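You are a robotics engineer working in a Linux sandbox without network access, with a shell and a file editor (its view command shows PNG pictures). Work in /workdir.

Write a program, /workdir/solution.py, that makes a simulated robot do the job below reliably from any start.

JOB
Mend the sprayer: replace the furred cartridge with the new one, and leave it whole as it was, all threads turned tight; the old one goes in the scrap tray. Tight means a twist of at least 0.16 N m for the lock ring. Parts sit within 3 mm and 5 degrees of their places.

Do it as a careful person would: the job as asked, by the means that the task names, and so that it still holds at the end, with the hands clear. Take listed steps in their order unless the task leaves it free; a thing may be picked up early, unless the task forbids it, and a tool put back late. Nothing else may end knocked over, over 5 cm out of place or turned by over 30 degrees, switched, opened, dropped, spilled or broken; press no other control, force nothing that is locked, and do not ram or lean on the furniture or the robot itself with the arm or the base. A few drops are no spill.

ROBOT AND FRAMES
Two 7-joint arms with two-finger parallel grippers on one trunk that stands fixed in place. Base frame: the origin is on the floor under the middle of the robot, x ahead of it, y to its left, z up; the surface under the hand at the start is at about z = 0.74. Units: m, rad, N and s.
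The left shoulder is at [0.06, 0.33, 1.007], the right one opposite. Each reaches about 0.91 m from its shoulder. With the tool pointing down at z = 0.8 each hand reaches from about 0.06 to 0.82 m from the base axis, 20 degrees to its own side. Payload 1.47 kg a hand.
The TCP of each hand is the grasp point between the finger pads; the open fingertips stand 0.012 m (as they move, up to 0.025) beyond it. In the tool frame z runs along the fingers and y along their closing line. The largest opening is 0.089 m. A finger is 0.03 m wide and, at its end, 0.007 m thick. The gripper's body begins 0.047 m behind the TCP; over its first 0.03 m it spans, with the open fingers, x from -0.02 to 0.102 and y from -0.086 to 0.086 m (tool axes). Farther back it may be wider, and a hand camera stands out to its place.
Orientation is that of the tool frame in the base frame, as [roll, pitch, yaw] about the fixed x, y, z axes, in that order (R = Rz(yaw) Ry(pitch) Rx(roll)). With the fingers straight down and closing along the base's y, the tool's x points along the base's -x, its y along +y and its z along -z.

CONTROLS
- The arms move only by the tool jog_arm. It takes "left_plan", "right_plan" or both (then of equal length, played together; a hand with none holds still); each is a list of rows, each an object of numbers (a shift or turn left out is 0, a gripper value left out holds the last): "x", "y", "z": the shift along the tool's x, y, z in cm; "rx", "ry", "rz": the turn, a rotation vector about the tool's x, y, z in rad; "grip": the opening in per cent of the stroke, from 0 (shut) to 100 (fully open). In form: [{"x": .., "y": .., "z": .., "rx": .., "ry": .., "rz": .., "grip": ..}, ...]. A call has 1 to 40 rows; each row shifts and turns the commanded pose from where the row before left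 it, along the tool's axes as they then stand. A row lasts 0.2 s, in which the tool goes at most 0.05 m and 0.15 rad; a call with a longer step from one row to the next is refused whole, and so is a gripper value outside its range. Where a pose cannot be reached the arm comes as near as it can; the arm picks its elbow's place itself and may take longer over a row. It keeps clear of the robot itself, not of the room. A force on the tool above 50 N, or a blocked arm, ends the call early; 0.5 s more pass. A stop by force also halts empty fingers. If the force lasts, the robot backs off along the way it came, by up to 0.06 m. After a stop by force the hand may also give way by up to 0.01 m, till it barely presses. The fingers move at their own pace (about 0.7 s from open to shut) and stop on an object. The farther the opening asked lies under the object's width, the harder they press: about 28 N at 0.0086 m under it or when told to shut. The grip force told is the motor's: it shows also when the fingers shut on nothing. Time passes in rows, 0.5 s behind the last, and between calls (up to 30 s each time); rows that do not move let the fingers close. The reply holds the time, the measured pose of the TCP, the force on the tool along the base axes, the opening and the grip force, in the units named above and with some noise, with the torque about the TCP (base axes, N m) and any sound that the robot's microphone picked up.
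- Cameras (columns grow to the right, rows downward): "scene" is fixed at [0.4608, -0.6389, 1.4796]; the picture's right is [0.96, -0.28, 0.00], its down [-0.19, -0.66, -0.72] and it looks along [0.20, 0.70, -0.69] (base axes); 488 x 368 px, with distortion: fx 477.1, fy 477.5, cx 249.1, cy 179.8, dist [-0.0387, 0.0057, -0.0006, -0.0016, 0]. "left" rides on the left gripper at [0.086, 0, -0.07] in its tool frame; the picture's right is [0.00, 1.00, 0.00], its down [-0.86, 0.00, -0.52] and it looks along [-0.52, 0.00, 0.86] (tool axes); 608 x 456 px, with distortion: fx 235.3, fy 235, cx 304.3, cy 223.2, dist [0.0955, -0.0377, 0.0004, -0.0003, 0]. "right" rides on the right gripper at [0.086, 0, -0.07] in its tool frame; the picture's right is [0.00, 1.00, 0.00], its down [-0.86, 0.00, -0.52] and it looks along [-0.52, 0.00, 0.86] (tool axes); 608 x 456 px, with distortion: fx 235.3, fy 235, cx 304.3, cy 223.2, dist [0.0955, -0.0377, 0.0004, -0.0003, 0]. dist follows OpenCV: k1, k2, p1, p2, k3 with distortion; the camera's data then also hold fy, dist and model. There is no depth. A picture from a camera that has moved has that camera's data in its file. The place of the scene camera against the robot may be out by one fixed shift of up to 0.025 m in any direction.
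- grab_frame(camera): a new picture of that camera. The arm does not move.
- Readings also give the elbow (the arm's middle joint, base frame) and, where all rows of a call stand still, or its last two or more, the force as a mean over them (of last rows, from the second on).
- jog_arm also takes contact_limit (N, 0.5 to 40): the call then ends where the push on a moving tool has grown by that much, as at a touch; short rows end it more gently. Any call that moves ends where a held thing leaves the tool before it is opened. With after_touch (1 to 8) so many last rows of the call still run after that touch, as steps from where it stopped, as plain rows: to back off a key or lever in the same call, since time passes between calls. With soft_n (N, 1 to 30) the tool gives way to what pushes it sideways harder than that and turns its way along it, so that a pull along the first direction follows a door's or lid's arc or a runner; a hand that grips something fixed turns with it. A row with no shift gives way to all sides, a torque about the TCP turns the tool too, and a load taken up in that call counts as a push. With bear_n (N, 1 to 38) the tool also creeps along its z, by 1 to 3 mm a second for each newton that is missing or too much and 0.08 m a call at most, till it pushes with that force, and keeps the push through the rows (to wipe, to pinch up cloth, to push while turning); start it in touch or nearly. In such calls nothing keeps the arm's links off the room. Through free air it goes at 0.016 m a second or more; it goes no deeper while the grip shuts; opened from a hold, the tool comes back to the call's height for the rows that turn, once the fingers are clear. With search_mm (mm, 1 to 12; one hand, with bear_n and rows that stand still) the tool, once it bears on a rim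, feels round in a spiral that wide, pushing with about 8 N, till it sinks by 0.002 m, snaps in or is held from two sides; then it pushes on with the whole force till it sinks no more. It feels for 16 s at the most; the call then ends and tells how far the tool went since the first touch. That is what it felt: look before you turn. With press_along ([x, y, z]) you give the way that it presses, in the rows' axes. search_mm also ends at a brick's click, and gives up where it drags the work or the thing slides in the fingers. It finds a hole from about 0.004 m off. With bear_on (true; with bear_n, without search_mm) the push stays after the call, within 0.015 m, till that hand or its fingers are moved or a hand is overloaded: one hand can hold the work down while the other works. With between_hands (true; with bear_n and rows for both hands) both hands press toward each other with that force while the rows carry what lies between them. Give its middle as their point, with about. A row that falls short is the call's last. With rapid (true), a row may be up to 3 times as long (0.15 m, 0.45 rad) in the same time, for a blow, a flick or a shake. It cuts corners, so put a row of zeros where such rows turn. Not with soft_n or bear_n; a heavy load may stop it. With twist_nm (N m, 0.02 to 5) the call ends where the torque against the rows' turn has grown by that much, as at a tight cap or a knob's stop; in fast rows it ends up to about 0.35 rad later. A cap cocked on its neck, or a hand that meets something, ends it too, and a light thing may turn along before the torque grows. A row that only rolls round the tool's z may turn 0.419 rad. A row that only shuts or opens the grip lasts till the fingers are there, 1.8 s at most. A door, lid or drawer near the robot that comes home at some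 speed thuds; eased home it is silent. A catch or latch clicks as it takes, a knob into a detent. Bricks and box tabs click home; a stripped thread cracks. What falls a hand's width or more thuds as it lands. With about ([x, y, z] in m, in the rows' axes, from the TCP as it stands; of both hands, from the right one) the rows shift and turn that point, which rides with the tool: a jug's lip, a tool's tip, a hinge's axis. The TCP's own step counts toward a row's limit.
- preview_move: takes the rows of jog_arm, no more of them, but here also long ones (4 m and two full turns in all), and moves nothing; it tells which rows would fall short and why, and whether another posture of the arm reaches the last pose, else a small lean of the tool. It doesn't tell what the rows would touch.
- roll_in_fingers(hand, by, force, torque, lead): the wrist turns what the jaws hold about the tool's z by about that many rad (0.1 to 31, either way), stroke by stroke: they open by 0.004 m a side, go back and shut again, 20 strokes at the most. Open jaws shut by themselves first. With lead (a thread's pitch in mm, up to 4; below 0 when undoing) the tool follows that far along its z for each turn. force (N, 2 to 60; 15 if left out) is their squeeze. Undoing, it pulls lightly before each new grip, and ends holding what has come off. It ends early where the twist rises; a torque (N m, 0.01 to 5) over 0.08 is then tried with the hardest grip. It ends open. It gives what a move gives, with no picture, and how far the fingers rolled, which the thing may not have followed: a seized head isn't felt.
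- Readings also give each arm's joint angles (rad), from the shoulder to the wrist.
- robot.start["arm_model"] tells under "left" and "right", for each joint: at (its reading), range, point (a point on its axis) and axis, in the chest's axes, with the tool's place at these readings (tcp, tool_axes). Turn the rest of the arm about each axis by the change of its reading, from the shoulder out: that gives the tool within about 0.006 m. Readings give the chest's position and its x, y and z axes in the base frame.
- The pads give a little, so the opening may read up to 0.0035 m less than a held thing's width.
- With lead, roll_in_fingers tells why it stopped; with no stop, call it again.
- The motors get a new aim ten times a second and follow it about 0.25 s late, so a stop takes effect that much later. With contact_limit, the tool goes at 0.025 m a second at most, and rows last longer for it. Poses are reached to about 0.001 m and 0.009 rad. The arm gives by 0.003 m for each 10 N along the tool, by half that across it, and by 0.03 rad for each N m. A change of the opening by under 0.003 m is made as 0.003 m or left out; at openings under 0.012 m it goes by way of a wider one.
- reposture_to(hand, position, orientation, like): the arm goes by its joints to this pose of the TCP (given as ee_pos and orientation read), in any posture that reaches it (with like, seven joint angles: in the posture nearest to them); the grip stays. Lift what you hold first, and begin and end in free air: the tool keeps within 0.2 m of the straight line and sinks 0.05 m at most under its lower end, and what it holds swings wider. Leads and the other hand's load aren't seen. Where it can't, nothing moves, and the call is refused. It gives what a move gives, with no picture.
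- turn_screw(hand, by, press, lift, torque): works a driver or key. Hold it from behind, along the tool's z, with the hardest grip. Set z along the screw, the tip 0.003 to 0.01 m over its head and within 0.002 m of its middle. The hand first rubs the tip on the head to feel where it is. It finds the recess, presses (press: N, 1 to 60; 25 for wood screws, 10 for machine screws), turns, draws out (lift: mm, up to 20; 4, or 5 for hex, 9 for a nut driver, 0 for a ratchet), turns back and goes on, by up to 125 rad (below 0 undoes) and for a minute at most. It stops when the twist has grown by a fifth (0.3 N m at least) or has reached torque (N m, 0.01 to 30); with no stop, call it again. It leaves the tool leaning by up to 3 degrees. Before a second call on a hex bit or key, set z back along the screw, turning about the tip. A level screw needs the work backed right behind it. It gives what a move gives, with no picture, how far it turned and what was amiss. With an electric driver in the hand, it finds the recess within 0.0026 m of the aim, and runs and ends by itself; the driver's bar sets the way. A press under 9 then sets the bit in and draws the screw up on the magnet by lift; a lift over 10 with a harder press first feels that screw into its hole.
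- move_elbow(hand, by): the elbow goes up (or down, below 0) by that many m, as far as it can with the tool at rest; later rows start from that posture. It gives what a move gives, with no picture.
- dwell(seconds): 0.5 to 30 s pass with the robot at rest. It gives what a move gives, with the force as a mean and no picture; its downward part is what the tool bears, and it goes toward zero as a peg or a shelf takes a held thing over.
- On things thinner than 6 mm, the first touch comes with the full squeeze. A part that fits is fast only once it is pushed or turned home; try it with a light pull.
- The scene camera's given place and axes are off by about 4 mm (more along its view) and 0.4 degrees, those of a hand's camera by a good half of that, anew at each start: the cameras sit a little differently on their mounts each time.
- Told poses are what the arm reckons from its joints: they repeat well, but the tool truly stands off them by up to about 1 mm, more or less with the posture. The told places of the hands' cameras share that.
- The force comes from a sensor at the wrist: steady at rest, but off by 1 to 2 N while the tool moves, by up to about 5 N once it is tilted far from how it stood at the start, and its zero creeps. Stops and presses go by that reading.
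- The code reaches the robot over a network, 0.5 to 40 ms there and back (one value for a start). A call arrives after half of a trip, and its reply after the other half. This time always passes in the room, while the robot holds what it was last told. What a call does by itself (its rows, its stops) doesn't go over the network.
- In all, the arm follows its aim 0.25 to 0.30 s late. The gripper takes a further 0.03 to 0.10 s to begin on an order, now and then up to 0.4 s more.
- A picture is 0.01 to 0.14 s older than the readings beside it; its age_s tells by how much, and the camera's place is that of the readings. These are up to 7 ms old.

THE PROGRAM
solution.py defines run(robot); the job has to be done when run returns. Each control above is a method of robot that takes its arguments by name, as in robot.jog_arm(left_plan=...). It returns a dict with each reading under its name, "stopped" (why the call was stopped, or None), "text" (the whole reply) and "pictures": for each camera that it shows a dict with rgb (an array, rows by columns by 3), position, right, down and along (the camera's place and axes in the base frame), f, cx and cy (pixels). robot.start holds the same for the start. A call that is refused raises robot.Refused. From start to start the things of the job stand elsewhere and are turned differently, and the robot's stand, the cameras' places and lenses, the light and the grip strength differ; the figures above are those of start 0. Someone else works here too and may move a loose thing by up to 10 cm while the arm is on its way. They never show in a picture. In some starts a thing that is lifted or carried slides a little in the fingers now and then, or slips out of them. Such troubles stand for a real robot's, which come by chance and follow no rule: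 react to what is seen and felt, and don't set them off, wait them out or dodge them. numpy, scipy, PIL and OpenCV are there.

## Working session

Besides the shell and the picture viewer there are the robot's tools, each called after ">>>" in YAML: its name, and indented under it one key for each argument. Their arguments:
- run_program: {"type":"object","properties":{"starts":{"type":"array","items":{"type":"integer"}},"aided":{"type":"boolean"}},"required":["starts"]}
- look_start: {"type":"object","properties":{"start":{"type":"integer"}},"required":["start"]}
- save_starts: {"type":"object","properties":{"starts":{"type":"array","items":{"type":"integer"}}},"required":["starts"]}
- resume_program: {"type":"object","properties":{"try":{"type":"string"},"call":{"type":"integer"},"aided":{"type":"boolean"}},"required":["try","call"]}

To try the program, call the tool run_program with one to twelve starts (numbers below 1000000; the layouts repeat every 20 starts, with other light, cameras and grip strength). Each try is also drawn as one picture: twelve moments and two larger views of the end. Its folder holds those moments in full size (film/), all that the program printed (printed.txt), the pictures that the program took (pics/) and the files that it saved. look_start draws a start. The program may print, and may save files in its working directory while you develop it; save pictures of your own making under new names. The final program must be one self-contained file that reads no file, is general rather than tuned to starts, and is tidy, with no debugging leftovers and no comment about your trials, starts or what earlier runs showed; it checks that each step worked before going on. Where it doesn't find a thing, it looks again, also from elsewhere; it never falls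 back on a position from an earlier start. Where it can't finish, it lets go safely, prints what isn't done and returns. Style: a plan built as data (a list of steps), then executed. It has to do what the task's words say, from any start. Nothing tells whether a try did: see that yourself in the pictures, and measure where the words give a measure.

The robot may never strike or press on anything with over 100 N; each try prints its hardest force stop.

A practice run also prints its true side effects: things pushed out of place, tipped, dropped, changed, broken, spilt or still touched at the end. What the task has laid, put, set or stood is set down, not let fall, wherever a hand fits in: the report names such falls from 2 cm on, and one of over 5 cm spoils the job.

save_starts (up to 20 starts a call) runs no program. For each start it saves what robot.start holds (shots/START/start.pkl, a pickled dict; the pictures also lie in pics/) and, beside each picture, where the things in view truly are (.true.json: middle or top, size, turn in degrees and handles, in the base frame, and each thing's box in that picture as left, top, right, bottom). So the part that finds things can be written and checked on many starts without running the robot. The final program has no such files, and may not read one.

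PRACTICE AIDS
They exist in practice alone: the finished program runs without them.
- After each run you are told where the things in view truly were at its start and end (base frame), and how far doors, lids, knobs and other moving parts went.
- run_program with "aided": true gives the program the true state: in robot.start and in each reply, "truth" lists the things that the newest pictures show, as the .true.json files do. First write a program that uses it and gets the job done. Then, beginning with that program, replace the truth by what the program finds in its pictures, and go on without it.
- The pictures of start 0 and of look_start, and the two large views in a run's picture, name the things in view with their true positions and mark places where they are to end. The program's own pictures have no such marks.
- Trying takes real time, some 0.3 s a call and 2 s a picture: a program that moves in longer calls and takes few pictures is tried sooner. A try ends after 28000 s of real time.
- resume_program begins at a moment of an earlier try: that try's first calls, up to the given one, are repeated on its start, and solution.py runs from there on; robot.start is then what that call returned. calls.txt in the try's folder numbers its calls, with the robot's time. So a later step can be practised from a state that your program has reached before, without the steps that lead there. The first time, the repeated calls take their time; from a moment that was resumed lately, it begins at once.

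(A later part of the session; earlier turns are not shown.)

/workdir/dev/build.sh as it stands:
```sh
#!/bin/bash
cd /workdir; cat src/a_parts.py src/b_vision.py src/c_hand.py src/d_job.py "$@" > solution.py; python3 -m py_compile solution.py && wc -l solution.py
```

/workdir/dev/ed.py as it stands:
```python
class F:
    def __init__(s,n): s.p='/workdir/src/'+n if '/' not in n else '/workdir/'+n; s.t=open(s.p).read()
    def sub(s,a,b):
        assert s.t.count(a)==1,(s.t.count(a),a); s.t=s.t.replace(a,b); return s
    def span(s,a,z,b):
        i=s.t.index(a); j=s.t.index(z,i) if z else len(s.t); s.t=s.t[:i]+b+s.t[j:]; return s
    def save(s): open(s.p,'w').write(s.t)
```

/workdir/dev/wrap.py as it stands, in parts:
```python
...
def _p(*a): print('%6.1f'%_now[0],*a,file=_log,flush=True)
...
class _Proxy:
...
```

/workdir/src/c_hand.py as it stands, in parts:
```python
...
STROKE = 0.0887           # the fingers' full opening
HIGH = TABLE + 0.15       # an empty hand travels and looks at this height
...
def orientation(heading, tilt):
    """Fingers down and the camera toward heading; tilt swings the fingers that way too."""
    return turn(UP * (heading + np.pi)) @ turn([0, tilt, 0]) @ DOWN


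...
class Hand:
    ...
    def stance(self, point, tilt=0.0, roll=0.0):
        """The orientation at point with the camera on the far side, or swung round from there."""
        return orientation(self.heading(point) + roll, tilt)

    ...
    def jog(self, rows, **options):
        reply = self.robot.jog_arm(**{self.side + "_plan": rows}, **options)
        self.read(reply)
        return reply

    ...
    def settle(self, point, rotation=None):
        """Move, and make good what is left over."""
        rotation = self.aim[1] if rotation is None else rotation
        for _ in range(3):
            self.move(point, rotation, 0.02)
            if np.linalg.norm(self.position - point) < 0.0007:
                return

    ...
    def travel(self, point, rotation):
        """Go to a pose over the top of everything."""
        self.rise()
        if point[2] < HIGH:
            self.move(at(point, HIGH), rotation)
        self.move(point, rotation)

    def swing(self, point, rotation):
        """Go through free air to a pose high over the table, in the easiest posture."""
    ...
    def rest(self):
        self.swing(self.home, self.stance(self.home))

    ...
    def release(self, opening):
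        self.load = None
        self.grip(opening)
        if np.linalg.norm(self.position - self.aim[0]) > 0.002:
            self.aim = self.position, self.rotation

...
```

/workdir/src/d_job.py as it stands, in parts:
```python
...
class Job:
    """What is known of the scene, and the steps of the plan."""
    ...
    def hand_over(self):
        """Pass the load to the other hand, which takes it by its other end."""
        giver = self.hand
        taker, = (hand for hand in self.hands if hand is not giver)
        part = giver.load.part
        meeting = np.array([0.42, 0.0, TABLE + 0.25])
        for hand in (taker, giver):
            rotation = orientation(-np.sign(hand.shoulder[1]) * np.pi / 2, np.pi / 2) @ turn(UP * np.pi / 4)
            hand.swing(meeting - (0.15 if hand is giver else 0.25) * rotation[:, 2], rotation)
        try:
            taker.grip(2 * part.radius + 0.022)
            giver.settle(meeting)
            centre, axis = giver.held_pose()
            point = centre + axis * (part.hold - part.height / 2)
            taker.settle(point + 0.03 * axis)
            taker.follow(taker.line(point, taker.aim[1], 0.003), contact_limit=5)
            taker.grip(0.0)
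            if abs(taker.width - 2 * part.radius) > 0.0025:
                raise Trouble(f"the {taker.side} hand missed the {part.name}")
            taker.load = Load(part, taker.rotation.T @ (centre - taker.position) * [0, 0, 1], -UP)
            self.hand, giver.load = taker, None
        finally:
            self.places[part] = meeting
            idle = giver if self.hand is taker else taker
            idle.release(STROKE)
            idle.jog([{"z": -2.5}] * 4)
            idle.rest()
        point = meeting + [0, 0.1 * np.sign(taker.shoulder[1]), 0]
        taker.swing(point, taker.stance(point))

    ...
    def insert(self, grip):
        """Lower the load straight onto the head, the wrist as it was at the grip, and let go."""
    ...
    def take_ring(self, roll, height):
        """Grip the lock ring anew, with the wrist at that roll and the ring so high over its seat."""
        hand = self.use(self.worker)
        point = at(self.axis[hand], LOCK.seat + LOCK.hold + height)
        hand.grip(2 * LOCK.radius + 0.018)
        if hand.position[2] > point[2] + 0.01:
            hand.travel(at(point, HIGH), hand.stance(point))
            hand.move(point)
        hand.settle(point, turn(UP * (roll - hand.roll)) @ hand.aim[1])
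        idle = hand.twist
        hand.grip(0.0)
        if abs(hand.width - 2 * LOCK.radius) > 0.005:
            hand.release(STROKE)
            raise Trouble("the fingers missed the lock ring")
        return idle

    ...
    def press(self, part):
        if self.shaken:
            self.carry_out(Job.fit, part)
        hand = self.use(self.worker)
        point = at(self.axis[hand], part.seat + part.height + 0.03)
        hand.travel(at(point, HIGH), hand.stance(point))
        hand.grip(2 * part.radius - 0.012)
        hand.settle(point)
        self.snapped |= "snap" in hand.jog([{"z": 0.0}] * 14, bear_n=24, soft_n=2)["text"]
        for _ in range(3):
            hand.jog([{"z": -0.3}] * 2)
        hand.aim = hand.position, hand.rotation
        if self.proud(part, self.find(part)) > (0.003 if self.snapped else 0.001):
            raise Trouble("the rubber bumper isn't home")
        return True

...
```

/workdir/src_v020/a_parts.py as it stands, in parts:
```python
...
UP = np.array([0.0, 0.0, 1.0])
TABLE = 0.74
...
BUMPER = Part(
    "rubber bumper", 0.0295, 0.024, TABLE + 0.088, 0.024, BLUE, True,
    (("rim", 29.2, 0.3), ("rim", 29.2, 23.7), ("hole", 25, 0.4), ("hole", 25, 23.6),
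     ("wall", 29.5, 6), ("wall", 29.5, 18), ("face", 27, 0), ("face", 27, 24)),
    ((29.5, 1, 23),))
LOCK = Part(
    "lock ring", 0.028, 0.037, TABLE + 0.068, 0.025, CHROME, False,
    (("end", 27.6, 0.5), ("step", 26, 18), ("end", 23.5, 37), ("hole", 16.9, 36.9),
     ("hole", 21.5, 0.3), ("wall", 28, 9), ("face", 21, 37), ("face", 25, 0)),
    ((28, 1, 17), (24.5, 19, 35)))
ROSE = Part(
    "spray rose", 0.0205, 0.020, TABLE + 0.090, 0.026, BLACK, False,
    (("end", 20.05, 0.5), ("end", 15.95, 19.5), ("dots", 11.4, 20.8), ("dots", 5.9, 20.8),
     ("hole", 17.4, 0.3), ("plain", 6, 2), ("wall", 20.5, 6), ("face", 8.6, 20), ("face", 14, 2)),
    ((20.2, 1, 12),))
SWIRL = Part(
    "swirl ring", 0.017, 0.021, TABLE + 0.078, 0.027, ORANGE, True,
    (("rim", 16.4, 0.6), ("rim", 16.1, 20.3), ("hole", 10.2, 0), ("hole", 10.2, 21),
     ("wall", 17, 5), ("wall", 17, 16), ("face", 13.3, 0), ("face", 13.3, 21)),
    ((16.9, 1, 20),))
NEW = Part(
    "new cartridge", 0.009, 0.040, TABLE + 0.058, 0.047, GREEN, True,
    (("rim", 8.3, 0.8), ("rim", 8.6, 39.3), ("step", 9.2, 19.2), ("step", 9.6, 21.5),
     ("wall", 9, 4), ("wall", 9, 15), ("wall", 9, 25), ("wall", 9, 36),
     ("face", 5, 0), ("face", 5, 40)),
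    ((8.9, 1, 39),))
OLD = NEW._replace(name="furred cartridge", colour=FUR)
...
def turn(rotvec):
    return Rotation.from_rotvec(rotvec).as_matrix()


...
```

```bash
cd /workdir; for s in 10 7 16; do echo "--- $s"; grep 'PRINT\|REFUSED\|FLIP' runs/022_start$s/dev.txt | cut -c1-330; grep -A6 'AIM' runs/022_start$s/dev.txt | grep -v ' load \|==\|AIM\|pick' | sed 's/  */ /g; s/\[ /\[/g'| cut -c1-250; done | head -80
```

```text
--- 10
 218.6 FLIP
 302.9 FLIP
 513.2 PRINT   the fingers missed the swirl ring; trying again
 643.1 REFUSED left [0.42000000000000004, 0.15, 0.99] it found no way there; nothing moved
1012.1 PRINT The sprayer is mended.
 484.8 feel 10 short 3.7 False
 492.7 inspect 74 l new cartridge [0.5689 0.0836] [0.57 0.0818 0.8176] lean 1 score 0.76 unseen
 497.9 inspect 77 l swirl ring [0.3802 0.0019] [0.38 0.0019 0.7501] lean 0 score 0.89 unseen
--
 603.6 feel 10 short 3.1 False
 613.3 inspect 99 l swirl ring [0.5676 0.0803] [0.5692 0.0809 0.8289] lean 0 score 0.86 unseen
 620.8 inspect 102 l spray rose [0.3991 0.0809] [0.3992 0.0809 0.7513] lean 180 score 0.69 unseen
--
 639.9 swing r [0.4198, -0.2498, 0.9894] [-1.225, 0.215, 0.77, 2.377, 1.107, 1.721, -1.747] None
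 643.1 REFUSED left [0.42000000000000004, 0.15, 0.99] it found no way there; nothing moved
 667.0 swing l [0.3601, 0.4503, 0.9999] [-0.178, -0.538, -0.169, 2.435, -0.091, 1.236, 0.084] None
 669.9 swing r [0.4206, -0.0999, 0.9904] [0.183, -0.166, 0.365, 2.14, 0.059, 1.155, -0.047] None
 669.9 set_down [0.3998 0.0811 0.74 ] tilt 0.00
 681.6 feel 4 short 3.9 True
--
 758.7 swing r [0.4205, -0.2499, 0.99] [-1.21, 0.213, 0.754, 2.374, 1.11, 1.724, -1.742] None
 766.8 swing l [0.4198, 0.1499, 0.9905] [-1.682, 1.524, 1.532, 2.623, 0.072, 0.632, -2.461] None
 785.8 swing l [0.3596, 0.45, 0.9996] [-0.183, -0.536, -0.166, 2.435, -0.089, 1.237, 0.08] None
 788.6 swing r [0.4203, -0.0997, 0.9898] [0.187, -0.168, 0.361, 2.145, 0.061, 1.15, -0.049] None
 788.6 set_down [0.4598 0.1411 0.74 ] tilt 0.00
 800.7 feel 4 short 8.6 True
--- 7
 241.0 FLIP
 246.4 REFUSED right [0.41999999999999993, -0.15, 0.99] it found no way there; nothing moved
 317.5 FLIP
 322.6 REFUSED right [0.41999999999999993, -0.15, 0.99] it found no way there; nothing moved
 958.6 PRINT   the right hand didn't get there: stopped in row 1 (right hand): the held thing left the tool; the commanded pose is now the measured one; trying again
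 990.2 PRINT The sprayer is mended.
 495.5 feel 10 short 20.5 True
 500.0 #299 l [0.6687, -0.0205, 0.8451] F [0.9, 0.7, 1.5] w 0.0175 ['the left tool went since the first touch: [-0.0007, 0.0023, -0.0186]', 'stopped in row 3 (left hand): it sank and bears again, or is held from two sides; the commanded pose is now t
 500.8 feel 10 short 2.0 False
 507.4 swing l [0.3594, 0.4501, 1.0001] [-0.166, -0.538, -0.18, 2.433, -0.096, 1.241, 0.089] None
 513.3 inspect 74 r new cartridge [0.669 -0.0236] [0.6683 -0.019 0.8151] lean 1 score 0.73 unseen
--
 548.8 feel 10 short 2.8 False
 556.9 inspect 82 r swirl ring [0.666 -0.0195] [0.668 -0.0189 0.8285] lean 0 score 0.82 unseen
 562.5 inspect 85 r spray rose [0.4873 -0.0381] [0.4872 -0.0382 0.7505] lean 180 score 0.65 unseen
--
 581.5 swing l [0.4199, 0.2492, 0.9898] [1.251, -1.506, -1.616, 2.489, 0.059, 0.974, -2.45] None
 586.8 swing r [0.4196, -0.1506, 0.9903] [1.499, -0.586, -1.618, 2.524, 1.108, 1.175, -1.634] None
 604.6 swing r [0.3598, -0.4502, 1.0003] [-0.162, -0.536, -0.183, 2.431, -0.096, 1.241, 0.089] None
 608.1 swing l [0.4201, 0.0995, 0.9899] [0.166, -0.166, 0.379, 2.142, 0.068, 1.155, -0.058] None
 608.1 set_down [0.4883 -0.0389 0.74 ] tilt 0.00
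 619.5 feel 4 short 5.1 True
--
 702.4 swing l [0.4201, 0.2497, 0.9903] [1.25, -1.501, -1.613, 2.491, 0.061, 0.972, -2.452] None
 708.2 swing r [0.4195, -0.1498, 0.9895] [1.468, -1.175, -1.557, 2.595, 0.6, 0.742, -1.279] None
 725.8 swing r [0.3599, -0.4505, 0.9997] [-0.166, -0.534, -0.182, 2.431, -0.096, 1.239, 0.089] None
 729.2 swing l [0.4193, 0.1001, 0.9896] [0.201, -0.166, 0.347, 2.145, 0.063, 1.155, -0.049] None
 729.2 set_down [0.5683 -0.0889 0.74 ] tilt 0.00
 742.3 feel 4 short 6.3 True
--- 16
 222.4 FLIP
 227.7 REFUSED left [0.42000000000000004, 0.15, 0.99] it found no way there; nothing moved
 305.1 FLIP
 332.6 REFUSED left [0.36019999999999996, 0.45, 1.0] it found no way there; nothing moved
 335.3 PRINT   the left hand didn't get there: out of reach; trying again
 565.6 REFUSED left [0.42000000000000004, 0.15, 0.99] it found no way there; nothing moved
 679.2 REFUSED left [0.42000000000000004, 0.15, 0.99] it found no way there; nothing moved
 928.6 PRINT The sprayer is mended.
 490.4 feel 10 short 3.1 False
 498.4 inspect 74 l new cartridge [0.5694 0.1328] [0.5708 0.1302 0.8166] lean 2 score 0.76 err [0.8 -0.8 -1.4] tilt 0
 506.1 inspect 77 l swirl ring [0.401 0.2289] [0.4008 0.229 0.75 ] lean 0 score 0.91 err [0.8 -1. 0. ] tilt 0
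--
 526.9 feel 10 short 21.8 True
 530.6 #321 l [0.5707, 0.1292, 0.8446] F [0.3, 0.9, 1.5] w 0.0336 ['the left tool went since the first touch: [-0.0006, 0.0006, -0.0176]', 'stopped in row 3 (left hand): it sank and bears again, or is held from two sides; the commanded pose is now th
 531.4 feel 10 short 2.6 False
 539.1 inspect 82 l swirl ring [0.5691 0.1271] [0.5703 0.1287 0.8283] lean 1 score 0.88 err [0.3 -0.3 -0.7] tilt 0
--
 562.5 swing r [0.4212, -0.2497, 0.99] [-1.215, 0.215, 0.763, 2.372, 1.108, 1.721, -1.745] None
 565.6 REFUSED left [0.42000000000000004, 0.15, 0.99] it found no way there; nothing moved
 588.9 swing l [0.3599, 0.45, 0.999] [-0.18, -0.534, -0.169, 2.435, -0.087, 1.237, 0.082] None
 592.0 swing r [0.4201, -0.0996, 0.9897] [0.192, -0.164, 0.354, 2.142, 0.063, 1.157, -0.049] None
 592.0 set_down [0.3706 0.0895 0.74 ] tilt 0.00
```

```bash
cd /workdir; awk '$1+0>=900' runs/022_start7/dev.txt | sed 's/  */ /g; s/\[ /\[/g'| cut -c1-260 | head -24;  awk '$1+0>=305 && $1+0<=385' runs/022_start16/dev.txt | sed 's/  */ /g; s/\[ /\[/g'| cut -c1-330
```

```text
 903.0 inspect 110 r lock ring [0.668 -0.019] [0.6682 -0.019 0.8271] lean 0 score 0.75 err [-1.8 1. 0.1] tilt 0
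 903.0 == fit the rubber bumper call 520 cpu 109 [-0.2 -0.5 -0.2 2.4 -0.1 1.2 0.1] [0.4 0.9 0.2 1. -0.1 1.3 0.1]
 914.0 inspect 113 r rubber bumper [0.5383 0.0423] [0.5382 0.0425 0.7513] lean 0 score 0.90 err [-1.8 0.5 -0.7] tilt 0
 914.0 pick r [0.559 0.0287 0.7788] cost 0.07 open 0.024 w 0.009 tilt 0.00 roll 0.36
 924.5 feel 6 short 0.9 False
 927.8 load 114 [-0.3 -24.8 26.4] [-0. -0. -1.] w 0.0091 score 0.79 err [-1.8 0.1 0.2] tilt 0
 932.3 load 115 [-0.3 -24.8 27.5] [-0. 0. -1.] w 0.0091 score 0.75 err [-1.9 0.9 -0.4] tilt 0
 935.3 feel 10 short -0.9 False
 946.8 inspect 121 r rubber bumper [0.6684 -0.0191] [0.6684 -0.0189 0.8411] lean 0 score 0.96 err [-1.6 1.1 -0.9] tilt 0
 946.8 inspect 121 r rubber bumper [0.6867 -0.0356] [0.6684 -0.0189 0.8411] lean 0 score 0.96 err [-1.6 1.1 -0.9] tilt 0
 946.8 == press the rubber bumper call 555 cpu 114 [-0.2 -0.5 -0.2 2.4 -0.1 1.2 0.1] [0.4 0.9 0.2 1. -0.1 1.3 0.1]
 953.7 #559 r [0.6684, -0.0169, 0.8729] F [-1.8, -0.3, 23.9] w 0.0493 ['heard: snap']
 957.4 #563 r [0.665, -0.02, 0.8847] F [0.3, 0.0, 0.3] w 0.0458 ['stopped in row 1 (right hand): the held thing left the tool; the commanded pose is now the measured one']
 958.6 PRINT the right hand didn't get there: stopped in row 1 (right hand): the held thing left the tool; the commanded pose is now the measured one; trying again
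 960.3 == fit the rubber bumper call 567 cpu 114 [-0.2 -0.5 -0.2 2.4 -0.1 1.2 0.1] [0.4 0.9 0.2 1. -0.1 1.3 0. ]
 968.8 inspect 124 r rubber bumper [0.6683 -0.0189] [0.6684 -0.0189 0.8398] lean 0 score 0.96 err [-1.6 1.1 -0.2] tilt 0
 977.1 #579 r [0.6678, -0.0179, 0.8745] F [0.5, -0.4, 1.6] w 0.0458 ['stopped in row 2 (right hand): the held thing left the tool; the commanded pose is now the measured one']
 984.7 inspect 127 r rubber bumper [0.6684 -0.0189] [0.6684 -0.0192 0.8399] lean 0 score 0.97 err [-1.6 0.8 -0.1] tilt 0
 984.7 == clear hands call 589 cpu 116 [-0.2 -0.5 -0.2 2.4 -0.1 1.2 0.1] [0.4 0.9 0.1 1. -0.1 1.3 0. ]
 990.2 swing r [0.3596, -0.4503, 1.0004] [-0.141, -0.539, -0.197, 2.433, -0.11, 1.241, 0.099] None
 990.2 PRINT The sprayer is mended.
 990.2 head [0.6683 -0.0189 0.84 ] axes [array([0.6691, -0.0213, 0.84 ]), array([0.6683, -0.0189, 0.84 ])] mounts [array([0.0001, 0.0024, 0.0025, 0.0026, -0.0032, -0.001 ]), array([0.0005, 0.001 , -0.0056, 0.0018, -0.0013, -0.0012])] sprayer [(np.float64(0.696
 305.1 feel 10 short -0.2 False
 305.1 FLIP
 308.8 swing r [0.4194, -0.25, 0.9895] [-1.229, 0.213, 0.771, 2.377, 1.105, 1.721, -1.742] None
 315.7 swing l [0.4201, 0.1504, 0.9908] [-1.684, 1.529, 1.532, 2.621, 0.065, 0.634, -2.456] None
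 332.6 REFUSED left [0.36019999999999996, 0.45, 1.0] it found no way there; nothing moved
 335.3 #192 l [0.4078, 0.1926, 0.9915] F [-2.1, 1.2, 2.1] w 0.0888 ["left hand out of reach, approached as far as the arm can: row 6 (row 6: the arm would meet the robot's body; short by 0.007 m and 0.052 rad)"]
 335.3 PRINT the left hand didn't get there: out of reach; trying again
 335.3 set_down [0.3706 0.0895 0.74 ] tilt 0.00
 345.5 feel 4 short 6.8 True
 356.6 swing r [0.3611, -0.449, 0.9996] [-0.175, -0.534, -0.169, 2.433, -0.091, 1.234, 0.086] None
 360.9 swing l [0.3603, 0.4495, 0.9997] [-0.182, -0.534, -0.162, 2.435, -0.091, 1.237, 0.084] None
 367.5 inspect 46 l spray rose [0.3706 0.0895] [0.3736 0.0889 0.7509] lean 180 score 0.68 err [1.6 -1.1 0.9] tilt 180
 367.5 == take off the swirl ring call 208 cpu 39 [0.4 -0.2 0.3 2.4 0.1 0.8 -0. ] [-0.2 -0.5 -0.2 2.4 -0.1 1.2 0.1]
 377.2 inspect 49 l swirl ring [0.5658 0.13 ] [0.5703 0.129 0.8285] lean 1 score 0.86 err [1.3 -0. -0.5] tilt 0
 377.2 pick l [0.5703 0.129 0.845 ] cost 0.00 open 0.056 w 0.034 tilt 0.00 roll 0.00
 384.8 feel 6 short -0.7 False
```

```bash
cd /workdir; cat > dev/tswing.py <<'E'

def run(robot):
    robot=_Proxy(robot); j=Job(robot)
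    for h in j.hands: h.rest()
    meeting=np.array([0.42,0.0,TABLE+0.25])
    for h in j.hands:
        s=np.sign(h.shoulder[1])
        for k in (0,1,2,3):
            _p('== hand',h.side,'roll',k*45)
            try:
                p=np.array([0.55,0.05,HIGH]); h.travel(p,h.stance(p))
                R=orientation(-s*np.pi/2,np.pi/2)@turn(-s*UP*k*np.pi/4)
                h.swing(meeting-0.15*R[:,2],R); h.settle(meeting); _p('at',h.joints)
                h.jog([{'z':-2.5}]*4); h.rest()
            except Trouble as t: _p('TROUBLE',t); h.rest()
E
dev/build.sh dev/wrap.py dev/tswing.py
```

```text
1380 solution.py
```

>>> run_program:
  starts: [16]
  aided: true

```text
start 16: the program ran to its end; ended at 134 s after 65 calls; force stops 0; side effects: none; picture: runs/023_start16/film.png
truly, at the start (base frame, m): new cartridge middle [0.539, 0.316, 0.764], turned -100.0 degrees; spray rose middle [0.57, 0.13, 0.84], turned -90.0 degrees; lock ring middle [0.57, 0.13, 0.827], turned -90.0 degrees; rubber bumper middle [0.57, 0.13, 0.84], turned -90.0 degrees; spray scrap top [0.59, -0.11, 0.744], turned -90.0 degrees; white parts tray middle [0.617, 0.383, 0.746], turned -100.0 degrees; scrap tray middle [0.59, -0.11, 0.755], turned -90.0 degrees
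truly, at the end (base frame, m): new cartridge middle [0.539, 0.316, 0.764], turned -100.0 degrees; spray rose middle [0.57, 0.13, 0.84], turned -90.0 degrees; lock ring middle [0.57, 0.13, 0.827], turned -90.0 degrees; rubber bumper middle [0.57, 0.13, 0.84], turned -90.0 degrees; spray scrap top [0.59, -0.11, 0.744], turned -90.0 degrees; white parts tray middle [0.617, 0.383, 0.746], turned -100.0 degrees
```

```bash
cd /workdir; sed 's/  */ /g; s/\[ /\[/g' runs/023_start16/dev.txt | cut -c1-200
```

```text
 3.5 swing l [0.3598, 0.4498, 0.9996] [-0.182, -0.536, -0.168, 2.435, -0.087, 1.237, 0.084] None
 7.1 swing r [0.3599, -0.4502, 1.0005] [-0.183, -0.532, -0.164, 2.429, -0.089, 1.241, 0.084] None
 7.1 == hand left roll 0
 15.2 swing l [0.4191, 0.15, 0.9895] [1.478, -0.997, -1.562, 2.566, 0.792, 0.86, -2.21] None
 18.8 at [1.991 -1.168 -1.513 2.505 1.124 0.377 -2.442]
 23.6 swing l [0.3602, 0.4504, 0.9996] [-0.18, -0.534, -0.168, 2.435, -0.089, 1.236, 0.082] None
 23.6 == hand left roll 45
 31.3 swing l [0.42, 0.1501, 0.9902] [1.506, -0.606, -1.623, 2.522, 1.098, 1.162, -1.635] None
 34.9 at [2.007 -0.641 -1.63 2.464 1.508 0.853 -1.822]
 39.0 swing l [0.3603, 0.4505, 1.0005] [-0.185, -0.534, -0.166, 2.431, -0.084, 1.239, 0.082] None
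 39.0 == hand left roll 90
 46.2 swing l [0.4202, 0.1504, 0.9899] [-0.667, 0.07, 0.464, 2.492, 1.386, 1.655, -0.988] None
 49.9 at [-0.401 0.093 0.67 2.475 1.763 1.375 -1.004]
 53.7 swing l [0.3601, 0.4502, 1.0] [-0.183, -0.532, -0.166, 2.431, -0.087, 1.239, 0.082] None
 53.7 == hand left roll 135
 61.1 swing l [0.4197, 0.1502, 0.9904] [-1.236, 0.122, 1.045, 2.496, 1.354, 1.592, -0.192] None
 64.8 at [-0.93 0.225 1.222 2.471 1.7 1.243 -0.243]
 68.7 swing l [0.3595, 0.4501, 1.0] [-0.183, -0.534, -0.164, 2.431, -0.087, 1.239, 0.087] None
 68.7 == hand right roll 0
 77.5 swing r [0.4192, -0.1501, 0.9896] [1.478, -1.002, -1.566, 2.567, 0.794, 0.857, -2.21] None
 80.4 at [1.995 -1.171 -1.515 2.503 1.136 0.375 -2.452]
 85.2 swing r [0.36, -0.4503, 0.9996] [-0.176, -0.536, -0.169, 2.435, -0.094, 1.236, 0.087] None
 85.2 == hand right roll 45
 93.2 swing r [0.4194, -0.1495, 0.9901] [1.497, -0.609, -1.613, 2.529, 1.103, 1.154, -1.634] None
 96.8 at [2.002 -0.646 -1.625 2.466 1.51 0.845 -1.822]
 100.9 swing r [0.3605, -0.4501, 0.9999] [-0.176, -0.534, -0.171, 2.431, -0.089, 1.237, 0.084] None
 100.9 == hand right roll 90
 108.6 swing r [0.4198, -0.1504, 0.9905] [-0.653, 0.07, 0.452, 2.489, 1.382, 1.656, -0.986] None
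 112.6 at [-0.391 0.096 0.658 2.473 1.759 1.375 -1.002]
 116.5 swing r [0.3604, -0.4507, 1.0007] [-0.18, -0.529, -0.171, 2.426, -0.086, 1.244, 0.079] None
 116.5 == hand right roll 135
 125.9 swing r [0.4203, -0.1506, 0.9899] [-1.218, 0.115, 1.028, 2.498, 1.358, 1.592, -0.192] None
 129.5 at [-0.934 0.202 1.225 2.473 1.709 1.255 -0.236]
 133.7 swing r [0.3608, -0.4502, 1.0001] [-0.18, -0.532, -0.166, 2.431, -0.091, 1.237, 0.093] None
```

```bash
cd /workdir; python3 - <<'E'
import sys; sys.path.insert(0,'dev')
from ed import F
f=F('d_job.py')
f.sub('''        for hand in (taker, giver):
            rotation = orientation(-np.sign(hand.shoulder[1]) * np.pi / 2, np.pi / 2) @ turn(UP * np.pi / 4)
            hand.swing(meeting - (0.15 if hand is giver else 0.25) * rotation[:, 2], rotation)
''','''        for hand, roll in ((giver, np.pi / 4), (taker, 3 * np.pi / 4)):
            inward = -np.sign(hand.shoulder[1])
            rotation = orientation(inward * np.pi / 2, np.pi / 2) @ turn(inward * roll * UP)
            hand.swing(meeting - 0.15 * rotation[:, 2], rotation)
''')
f.sub('''        hand.aim = hand.position, hand.rotation
        if self.proud''','''        hand.release(STROKE)
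        if self.proud''')
f.save()
E
cat > dev/cfg.py <<'E'
SALT=3; COUNT=4
CHOICES=[(p,ph) for p in (BUMPER,LOCK,ROSE,SWIRL) for ph in ('in','out')]+[(OLD,'out'),(NEW,'in')]*2
E
dev/build.sh dev/wrap.py dev/faults.py dev/cfg.py; cat > dev/sum.sh <<'E'
#!/bin/bash
for d in /workdir/runs/$1_start*; do echo "--- $(basename $d)"; grep 'PRINT\|DROP\|REFUSED' $d/dev.txt | sed 's/  */ /g; s/; trying again//; s/PRINT//; s/DROP \(.*\) \[.*/DROP \1/' | awk '/DROP/{d=1; printf "%s |",$0; next} {if(d && /slipped out/){d=0; next}; d=0; printf "%s |",substr($0,1,110)} END{print ""}'; done
E
chmod +x dev/sum.sh
```

```text
1405 solution.py
```

>>> run_program:
  starts: [11,12,13,17,18,19,0,5]
  aided: true

```text
start 11: the program ran to its end; ended at 1019 s after 626 calls; force stops 0; side effects: spray bumper on the floor; picture: runs/024_start11/film.png
truly, at the start (base frame, m): new cartridge middle [0.514, 0.161, 0.764], turned -71.0 degrees; spray rose middle [0.57, -0.02, 0.84], turned -90.0 degrees; lock ring middle [0.57, -0.02, 0.827], turned -90.0 degrees; rubber bumper middle [0.57, -0.02, 0.84], turned -90.0 degrees; spray scrap top [0.59, -0.26, 0.744], turned -90.0 degrees; scrap tray middle [0.59, -0.26, 0.755], turned -90.0 degrees; white parts tray middle [0.548, 0.258, 0.746], turned -71.0 degrees
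truly, at the end (base frame, m): spray rose middle [0.57, -0.02, 0.84], turned -90.0 degrees; lock ring middle [0.57, -0.02, 0.827], turned 25.0 degrees; rubber bumper middle [0.971, -2.124, 0.012], turned -147.0 degrees; furred cartridge middle [0.59, -0.26, 0.764], turned -113.0 degrees; spray scrap top [0.59, -0.26, 0.744], turned -90.0 degrees; white parts tray middle [0.548, 0.258, 0.746], turned -71.0 degrees; scrap tray middle [0.59, -0.26, 0.755], turned -90.0 degrees
Stopped: the rubber bumper is nowhere to be seen.  Not done: fit the rubber bumper; press

start 12: the program ran to its end; ended at 426 s after 247 calls; force stops 0; side effects: spray lock on the floor; picture: runs/024_start12/film.png
truly, at the start (base frame, m): new cartridge middle [0.52, 0.26, 0.764], turned -82.0 degrees; spray rose middle [0.62, 0.08, 0.84], turned -90.0 degrees; lock ring middle [0.62, 0.08, 0.827], turned -90.0 degrees; rubber bumper middle [0.62, 0.08, 0.84], turned -90.0 degrees; spray scrap top [0.64, -0.16, 0.744], turned -90.0 degrees; white parts tray middle [0.573, 0.349, 0.746], turned -82.0 degrees; scrap tray middle [0.64, -0.16, 0.755], turned -90.0 degrees
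truly, at the end (base frame, m): new cartridge middle [0.52, 0.26, 0.764], turned -82.0 degrees; swirl ring middle [0.62, 0.08, 0.829], turned -90.0 degrees; spray rose middle [0.621, 0.08, 0.84], turned -90.0 degrees; lock ring middle [-0.871, 3.148, 0.028], turned 108.0 degrees; rubber bumper middle [0.512, 0.018, 0.752], turned -127.0 degrees; spray scrap top [0.64, -0.16, 0.744], turned -90.0 degrees; white parts tray middle [0.573, 0.349, 0.746], turned -82.0 degrees
Stopped: the lock ring is nowhere to be seen.  Not done: take off the lock ring; take off

start 13: the program ran to its end; ended at 1174 s after 700 calls; force stops 0; side effects: none; picture: runs/024_start13/film.png
truly, at the start (base frame, m): new cartridge middle [0.514, 0.242, 0.764], turned -112.0 degrees; spray rose middle [0.62, 0.03, 0.84], turned -90.0 degrees; lock ring middle [0.62, 0.03, 0.827], turned -90.0 degrees; rubber bumper middle [0.62, 0.03, 0.84], turned -90.0 degrees; spray scrap top [0.64, -0.21, 0.744], turned -90.0 degrees; scrap tray middle [0.64, -0.21, 0.755], turned -90.0 degrees; white parts tray middle [0.605, 0.291, 0.746], turned -112.0 degrees
truly, at the end (base frame, m): spray rose middle [0.62, 0.03, 0.84], turned -92.0 degrees; lock ring middle [0.62, 0.03, 0.827], turned -139.0 degrees; rubber bumper middle [0.62, 0.03, 0.84], turned -89.0 degrees; furred cartridge middle [0.638, -0.21, 0.753], turned 16.0 degrees; spray scrap top [0.641, -0.211, 0.744], turned -90.0 degrees; white parts tray middle [0.605, 0.291, 0.746], turned -112.0 degrees; scrap tray middle [0.641, -0.211, 0.755], turned -90.0 degrees
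The sprayer is mended.

start 17: the program ran to its end; ended at 1257 s after 799 calls; force stops 0; side effects: none; picture: runs/024_start17/film.png
truly, at the start (base frame, m): new cartridge middle [0.624, 0.247, 0.764], turned -100.0 degrees; spray rose middle [0.67, 0.08, 0.84], turned -90.0 degrees; lock ring middle [0.67, 0.08, 0.827], turned -90.0 degrees; rubber bumper middle [0.67, 0.08, 0.84], turned -90.0 degrees; spray scrap top [0.69, -0.16, 0.744], turned -90.0 degrees; scrap tray middle [0.69, -0.16, 0.755], turned -90.0 degrees; white parts tray middle [0.701, 0.314, 0.746], turned -100.0 degrees
truly, at the end (base frame, m): spray rose middle [0.67, 0.08, 0.84], turned -95.0 degrees; lock ring middle [0.67, 0.08, 0.827], turned 20.0 degrees; rubber bumper middle [0.67, 0.08, 0.84], turned -84.0 degrees; furred cartridge middle [0.679, -0.155, 0.753], turned -15.0 degrees; spray scrap top [0.69, -0.16, 0.744], turned -90.0 degrees; white parts tray middle [0.701, 0.314, 0.746], turned -100.0 degrees
The sprayer is mended.

start 18: the program ran to its end; ended at 967 s after 628 calls; force stops 1, the hardest at 50 N; side effects: none; picture: runs/024_start18/film.png
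truly, at the start (base frame, m): new cartridge middle [0.432, 0.256, 0.764], turned -110.0 degrees; spray rose middle [0.57, 0.08, 0.84], turned -90.0 degrees; lock ring middle [0.57, 0.08, 0.827], turned -90.0 degrees; rubber bumper middle [0.57, 0.08, 0.84], turned -90.0 degrees; spray scrap top [0.59, -0.16, 0.744], turned -90.0 degrees; white parts tray middle [0.52, 0.31, 0.746], turned -110.0 degrees; scrap tray middle [0.59, -0.16, 0.755], turned -90.0 degrees
truly, at the end (base frame, m): spray rose middle [0.57, 0.08, 0.84], turned -91.0 degrees; lock ring middle [0.57, 0.08, 0.827], turned 23.0 degrees; rubber bumper middle [0.57, 0.08, 0.84], turned -7.0 degrees; furred cartridge middle [0.591, -0.159, 0.764], turned -106.0 degrees; spray scrap top [0.59, -0.16, 0.744], turned -90.0 degrees; white parts tray middle [0.52, 0.31, 0.746], turned -110.0 degrees; scrap tray middle [0.59, -0.16, 0.755], turned -90.0 degrees
The sprayer is mended.

start 19: the program ran to its end; ended at 958 s after 603 calls; force stops 0; side effects: none; picture: runs/024_start19/film.png
truly, at the start (base frame, m): new cartridge middle [0.471, 0.226, 0.764], turned -79.0 degrees; spray rose middle [0.57, 0.13, 0.84], turned -90.0 degrees; lock ring middle [0.57, 0.13, 0.827], turned -90.0 degrees; rubber bumper middle [0.57, 0.13, 0.84], turned -90.0 degrees; spray scrap top [0.59, -0.11, 0.744], turned -90.0 degrees; white parts tray middle [0.521, 0.317, 0.746], turned -79.0 degrees; scrap tray middle [0.59, -0.11, 0.755], turned -90.0 degrees
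truly, at the end (base frame, m): spray rose middle [0.57, 0.13, 0.84], turned -88.0 degrees; lock ring middle [0.57, 0.13, 0.827], turned 21.0 degrees; rubber bumper middle [0.57, 0.13, 0.84], turned -2.0 degrees; furred cartridge middle [0.585, -0.1, 0.753], turned -64.0 degrees; spray scrap top [0.59, -0.11, 0.744], turned -90.0 degrees; white parts tray middle [0.521, 0.317, 0.746], turned -79.0 degrees
The sprayer is mended.

start 0: the program ran to its end; ended at 422 s after 235 calls; force stops 0; side effects: spray lock on the floor; picture: runs/024_start0/film.png
truly, at the start (base frame, m): new cartridge middle [0.518, 0.165, 0.764], turned -97.0 degrees; spray rose middle [0.62, 0.03, 0.84], turned -90.0 degrees; lock ring middle [0.62, 0.03, 0.827], turned -90.0 degrees; rubber bumper middle [0.62, 0.03, 0.84], turned -90.0 degrees; spray scrap top [0.64, -0.21, 0.744], turned -90.0 degrees; white parts tray middle [0.593, 0.236, 0.746], turned -97.0 degrees; scrap tray middle [0.64, -0.21, 0.755], turned -90.0 degrees
truly, at the end (base frame, m): new cartridge middle [0.518, 0.165, 0.764], turned -97.0 degrees; swirl ring middle [0.62, 0.03, 0.828], turned -90.0 degrees; spray rose middle [0.62, 0.03, 0.84], turned -90.0 degrees; rubber bumper middle [0.63, 0.18, 0.756], turned -76.0 degrees; spray scrap top [0.64, -0.21, 0.744], turned -90.0 degrees; sprayer leaflet middle [0.916, -0.109, 0.873], turned -85.0 degrees; white parts tray middle [0.593, 0.236, 0.746], turned -97.0 degrees; scrap tray middle [0.64, -0.21, 0.755], turned -90.0 degrees
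Stopped: the lock ring is nowhere to be seen.  Not done: take off the lock ring; take off

start 5: the program ran to its end; ended at 1131 s after 686 calls; force stops 0; side effects: none; picture: runs/024_start5/film.png
truly, at the start (base frame, m): new cartridge middle [0.507, 0.114, 0.764], turned -83.0 degrees; spray rose middle [0.57, -0.02, 0.84], turned -90.0 degrees; lock ring middle [0.57, -0.02, 0.827], turned -90.0 degrees; rubber bumper middle [0.57, -0.02, 0.84], turned -90.0 degrees; spray scrap top [0.59, -0.26, 0.744], turned -90.0 degrees; scrap tray middle [0.59, -0.26, 0.755], turned -90.0 degrees; white parts tray middle [0.562, 0.201, 0.746], turned -83.0 degrees
truly, at the end (base frame, m): spray rose middle [0.57, -0.019, 0.84], turned 17.0 degrees; lock ring middle [0.57, -0.02, 0.827], turned 28.0 degrees; rubber bumper middle [0.57, -0.02, 0.84], turned 92.0 degrees; furred cartridge middle [0.589, -0.259, 0.764], turned -114.0 degrees; spray scrap top [0.59, -0.26, 0.744], turned -90.0 degrees; scrap tray middle [0.59, -0.26, 0.755], turned -90.0 degrees; white parts tray middle [0.562, 0.201, 0.746], turned -83.0 degrees
The sprayer is mended.
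```

```bash
cd /workdir; dev/sum.sh 024
```

```text
--- 024_start0
 245.6 DROP lock ring | 409.4  Stopped: the lock ring is nowhere to be seen. Not done: take off the lock ring; take off the spray ros | 422.1  the left hand didn't get there: out of reach |
--- 024_start11
 277.4 DROP spray rose | 525.5 DROP swirl ring | 623.1 DROP spray rose | 853.1 DROP rubber bumper |1006.1  Stopped: the rubber bumper is nowhere to be seen. Not done: fit the rubber bumper; press the rubber bu |
--- 024_start12
 109.4 DROP rubber bumper | 254.4 DROP lock ring | 409.1  Stopped: the lock ring is nowhere to be seen. Not done: take off the lock ring; take off the spray ros |
--- 024_start13
 243.7 DROP lock ring | 436.2 DROP furred cartridge | 674.6 DROP spray rose | 813.9  the lock ring slipped out of the fingers | 892.6 DROP lock ring |1174.0  The sprayer is mended. |
--- 024_start17
 400.7 DROP furred cartridge | 513.8 DROP furred cartridge | 665.3 DROP new cartridge | 808.2  the fingers missed the swirl ring |1142.4 DROP rubber bumper |1256.6  The sprayer is mended. |
--- 024_start18
 111.5 DROP rubber bumper | 275.2 DROP spray rose | 412.9 DROP new cartridge | 456.3  the fingers missed the new cartridge | 674.6 DROP lock ring | 871.1  the rubber bumper doesn't go in | 967.2  The sprayer is mended. |
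--- 024_start19
 115.2 DROP rubber bumper | 348.0 DROP swirl ring | 395.5 DROP furred cartridge | 433.8  the fingers came down on something by the furred cartridge | 608.5 DROP swirl ring | 957.7  The sprayer is mended. |
--- 024_start5
 284.0 DROP spray rose | 348.9 DROP swirl ring | 749.9 DROP lock ring | 963.1 DROP rubber bumper |1130.7  The sprayer is mended. |
```

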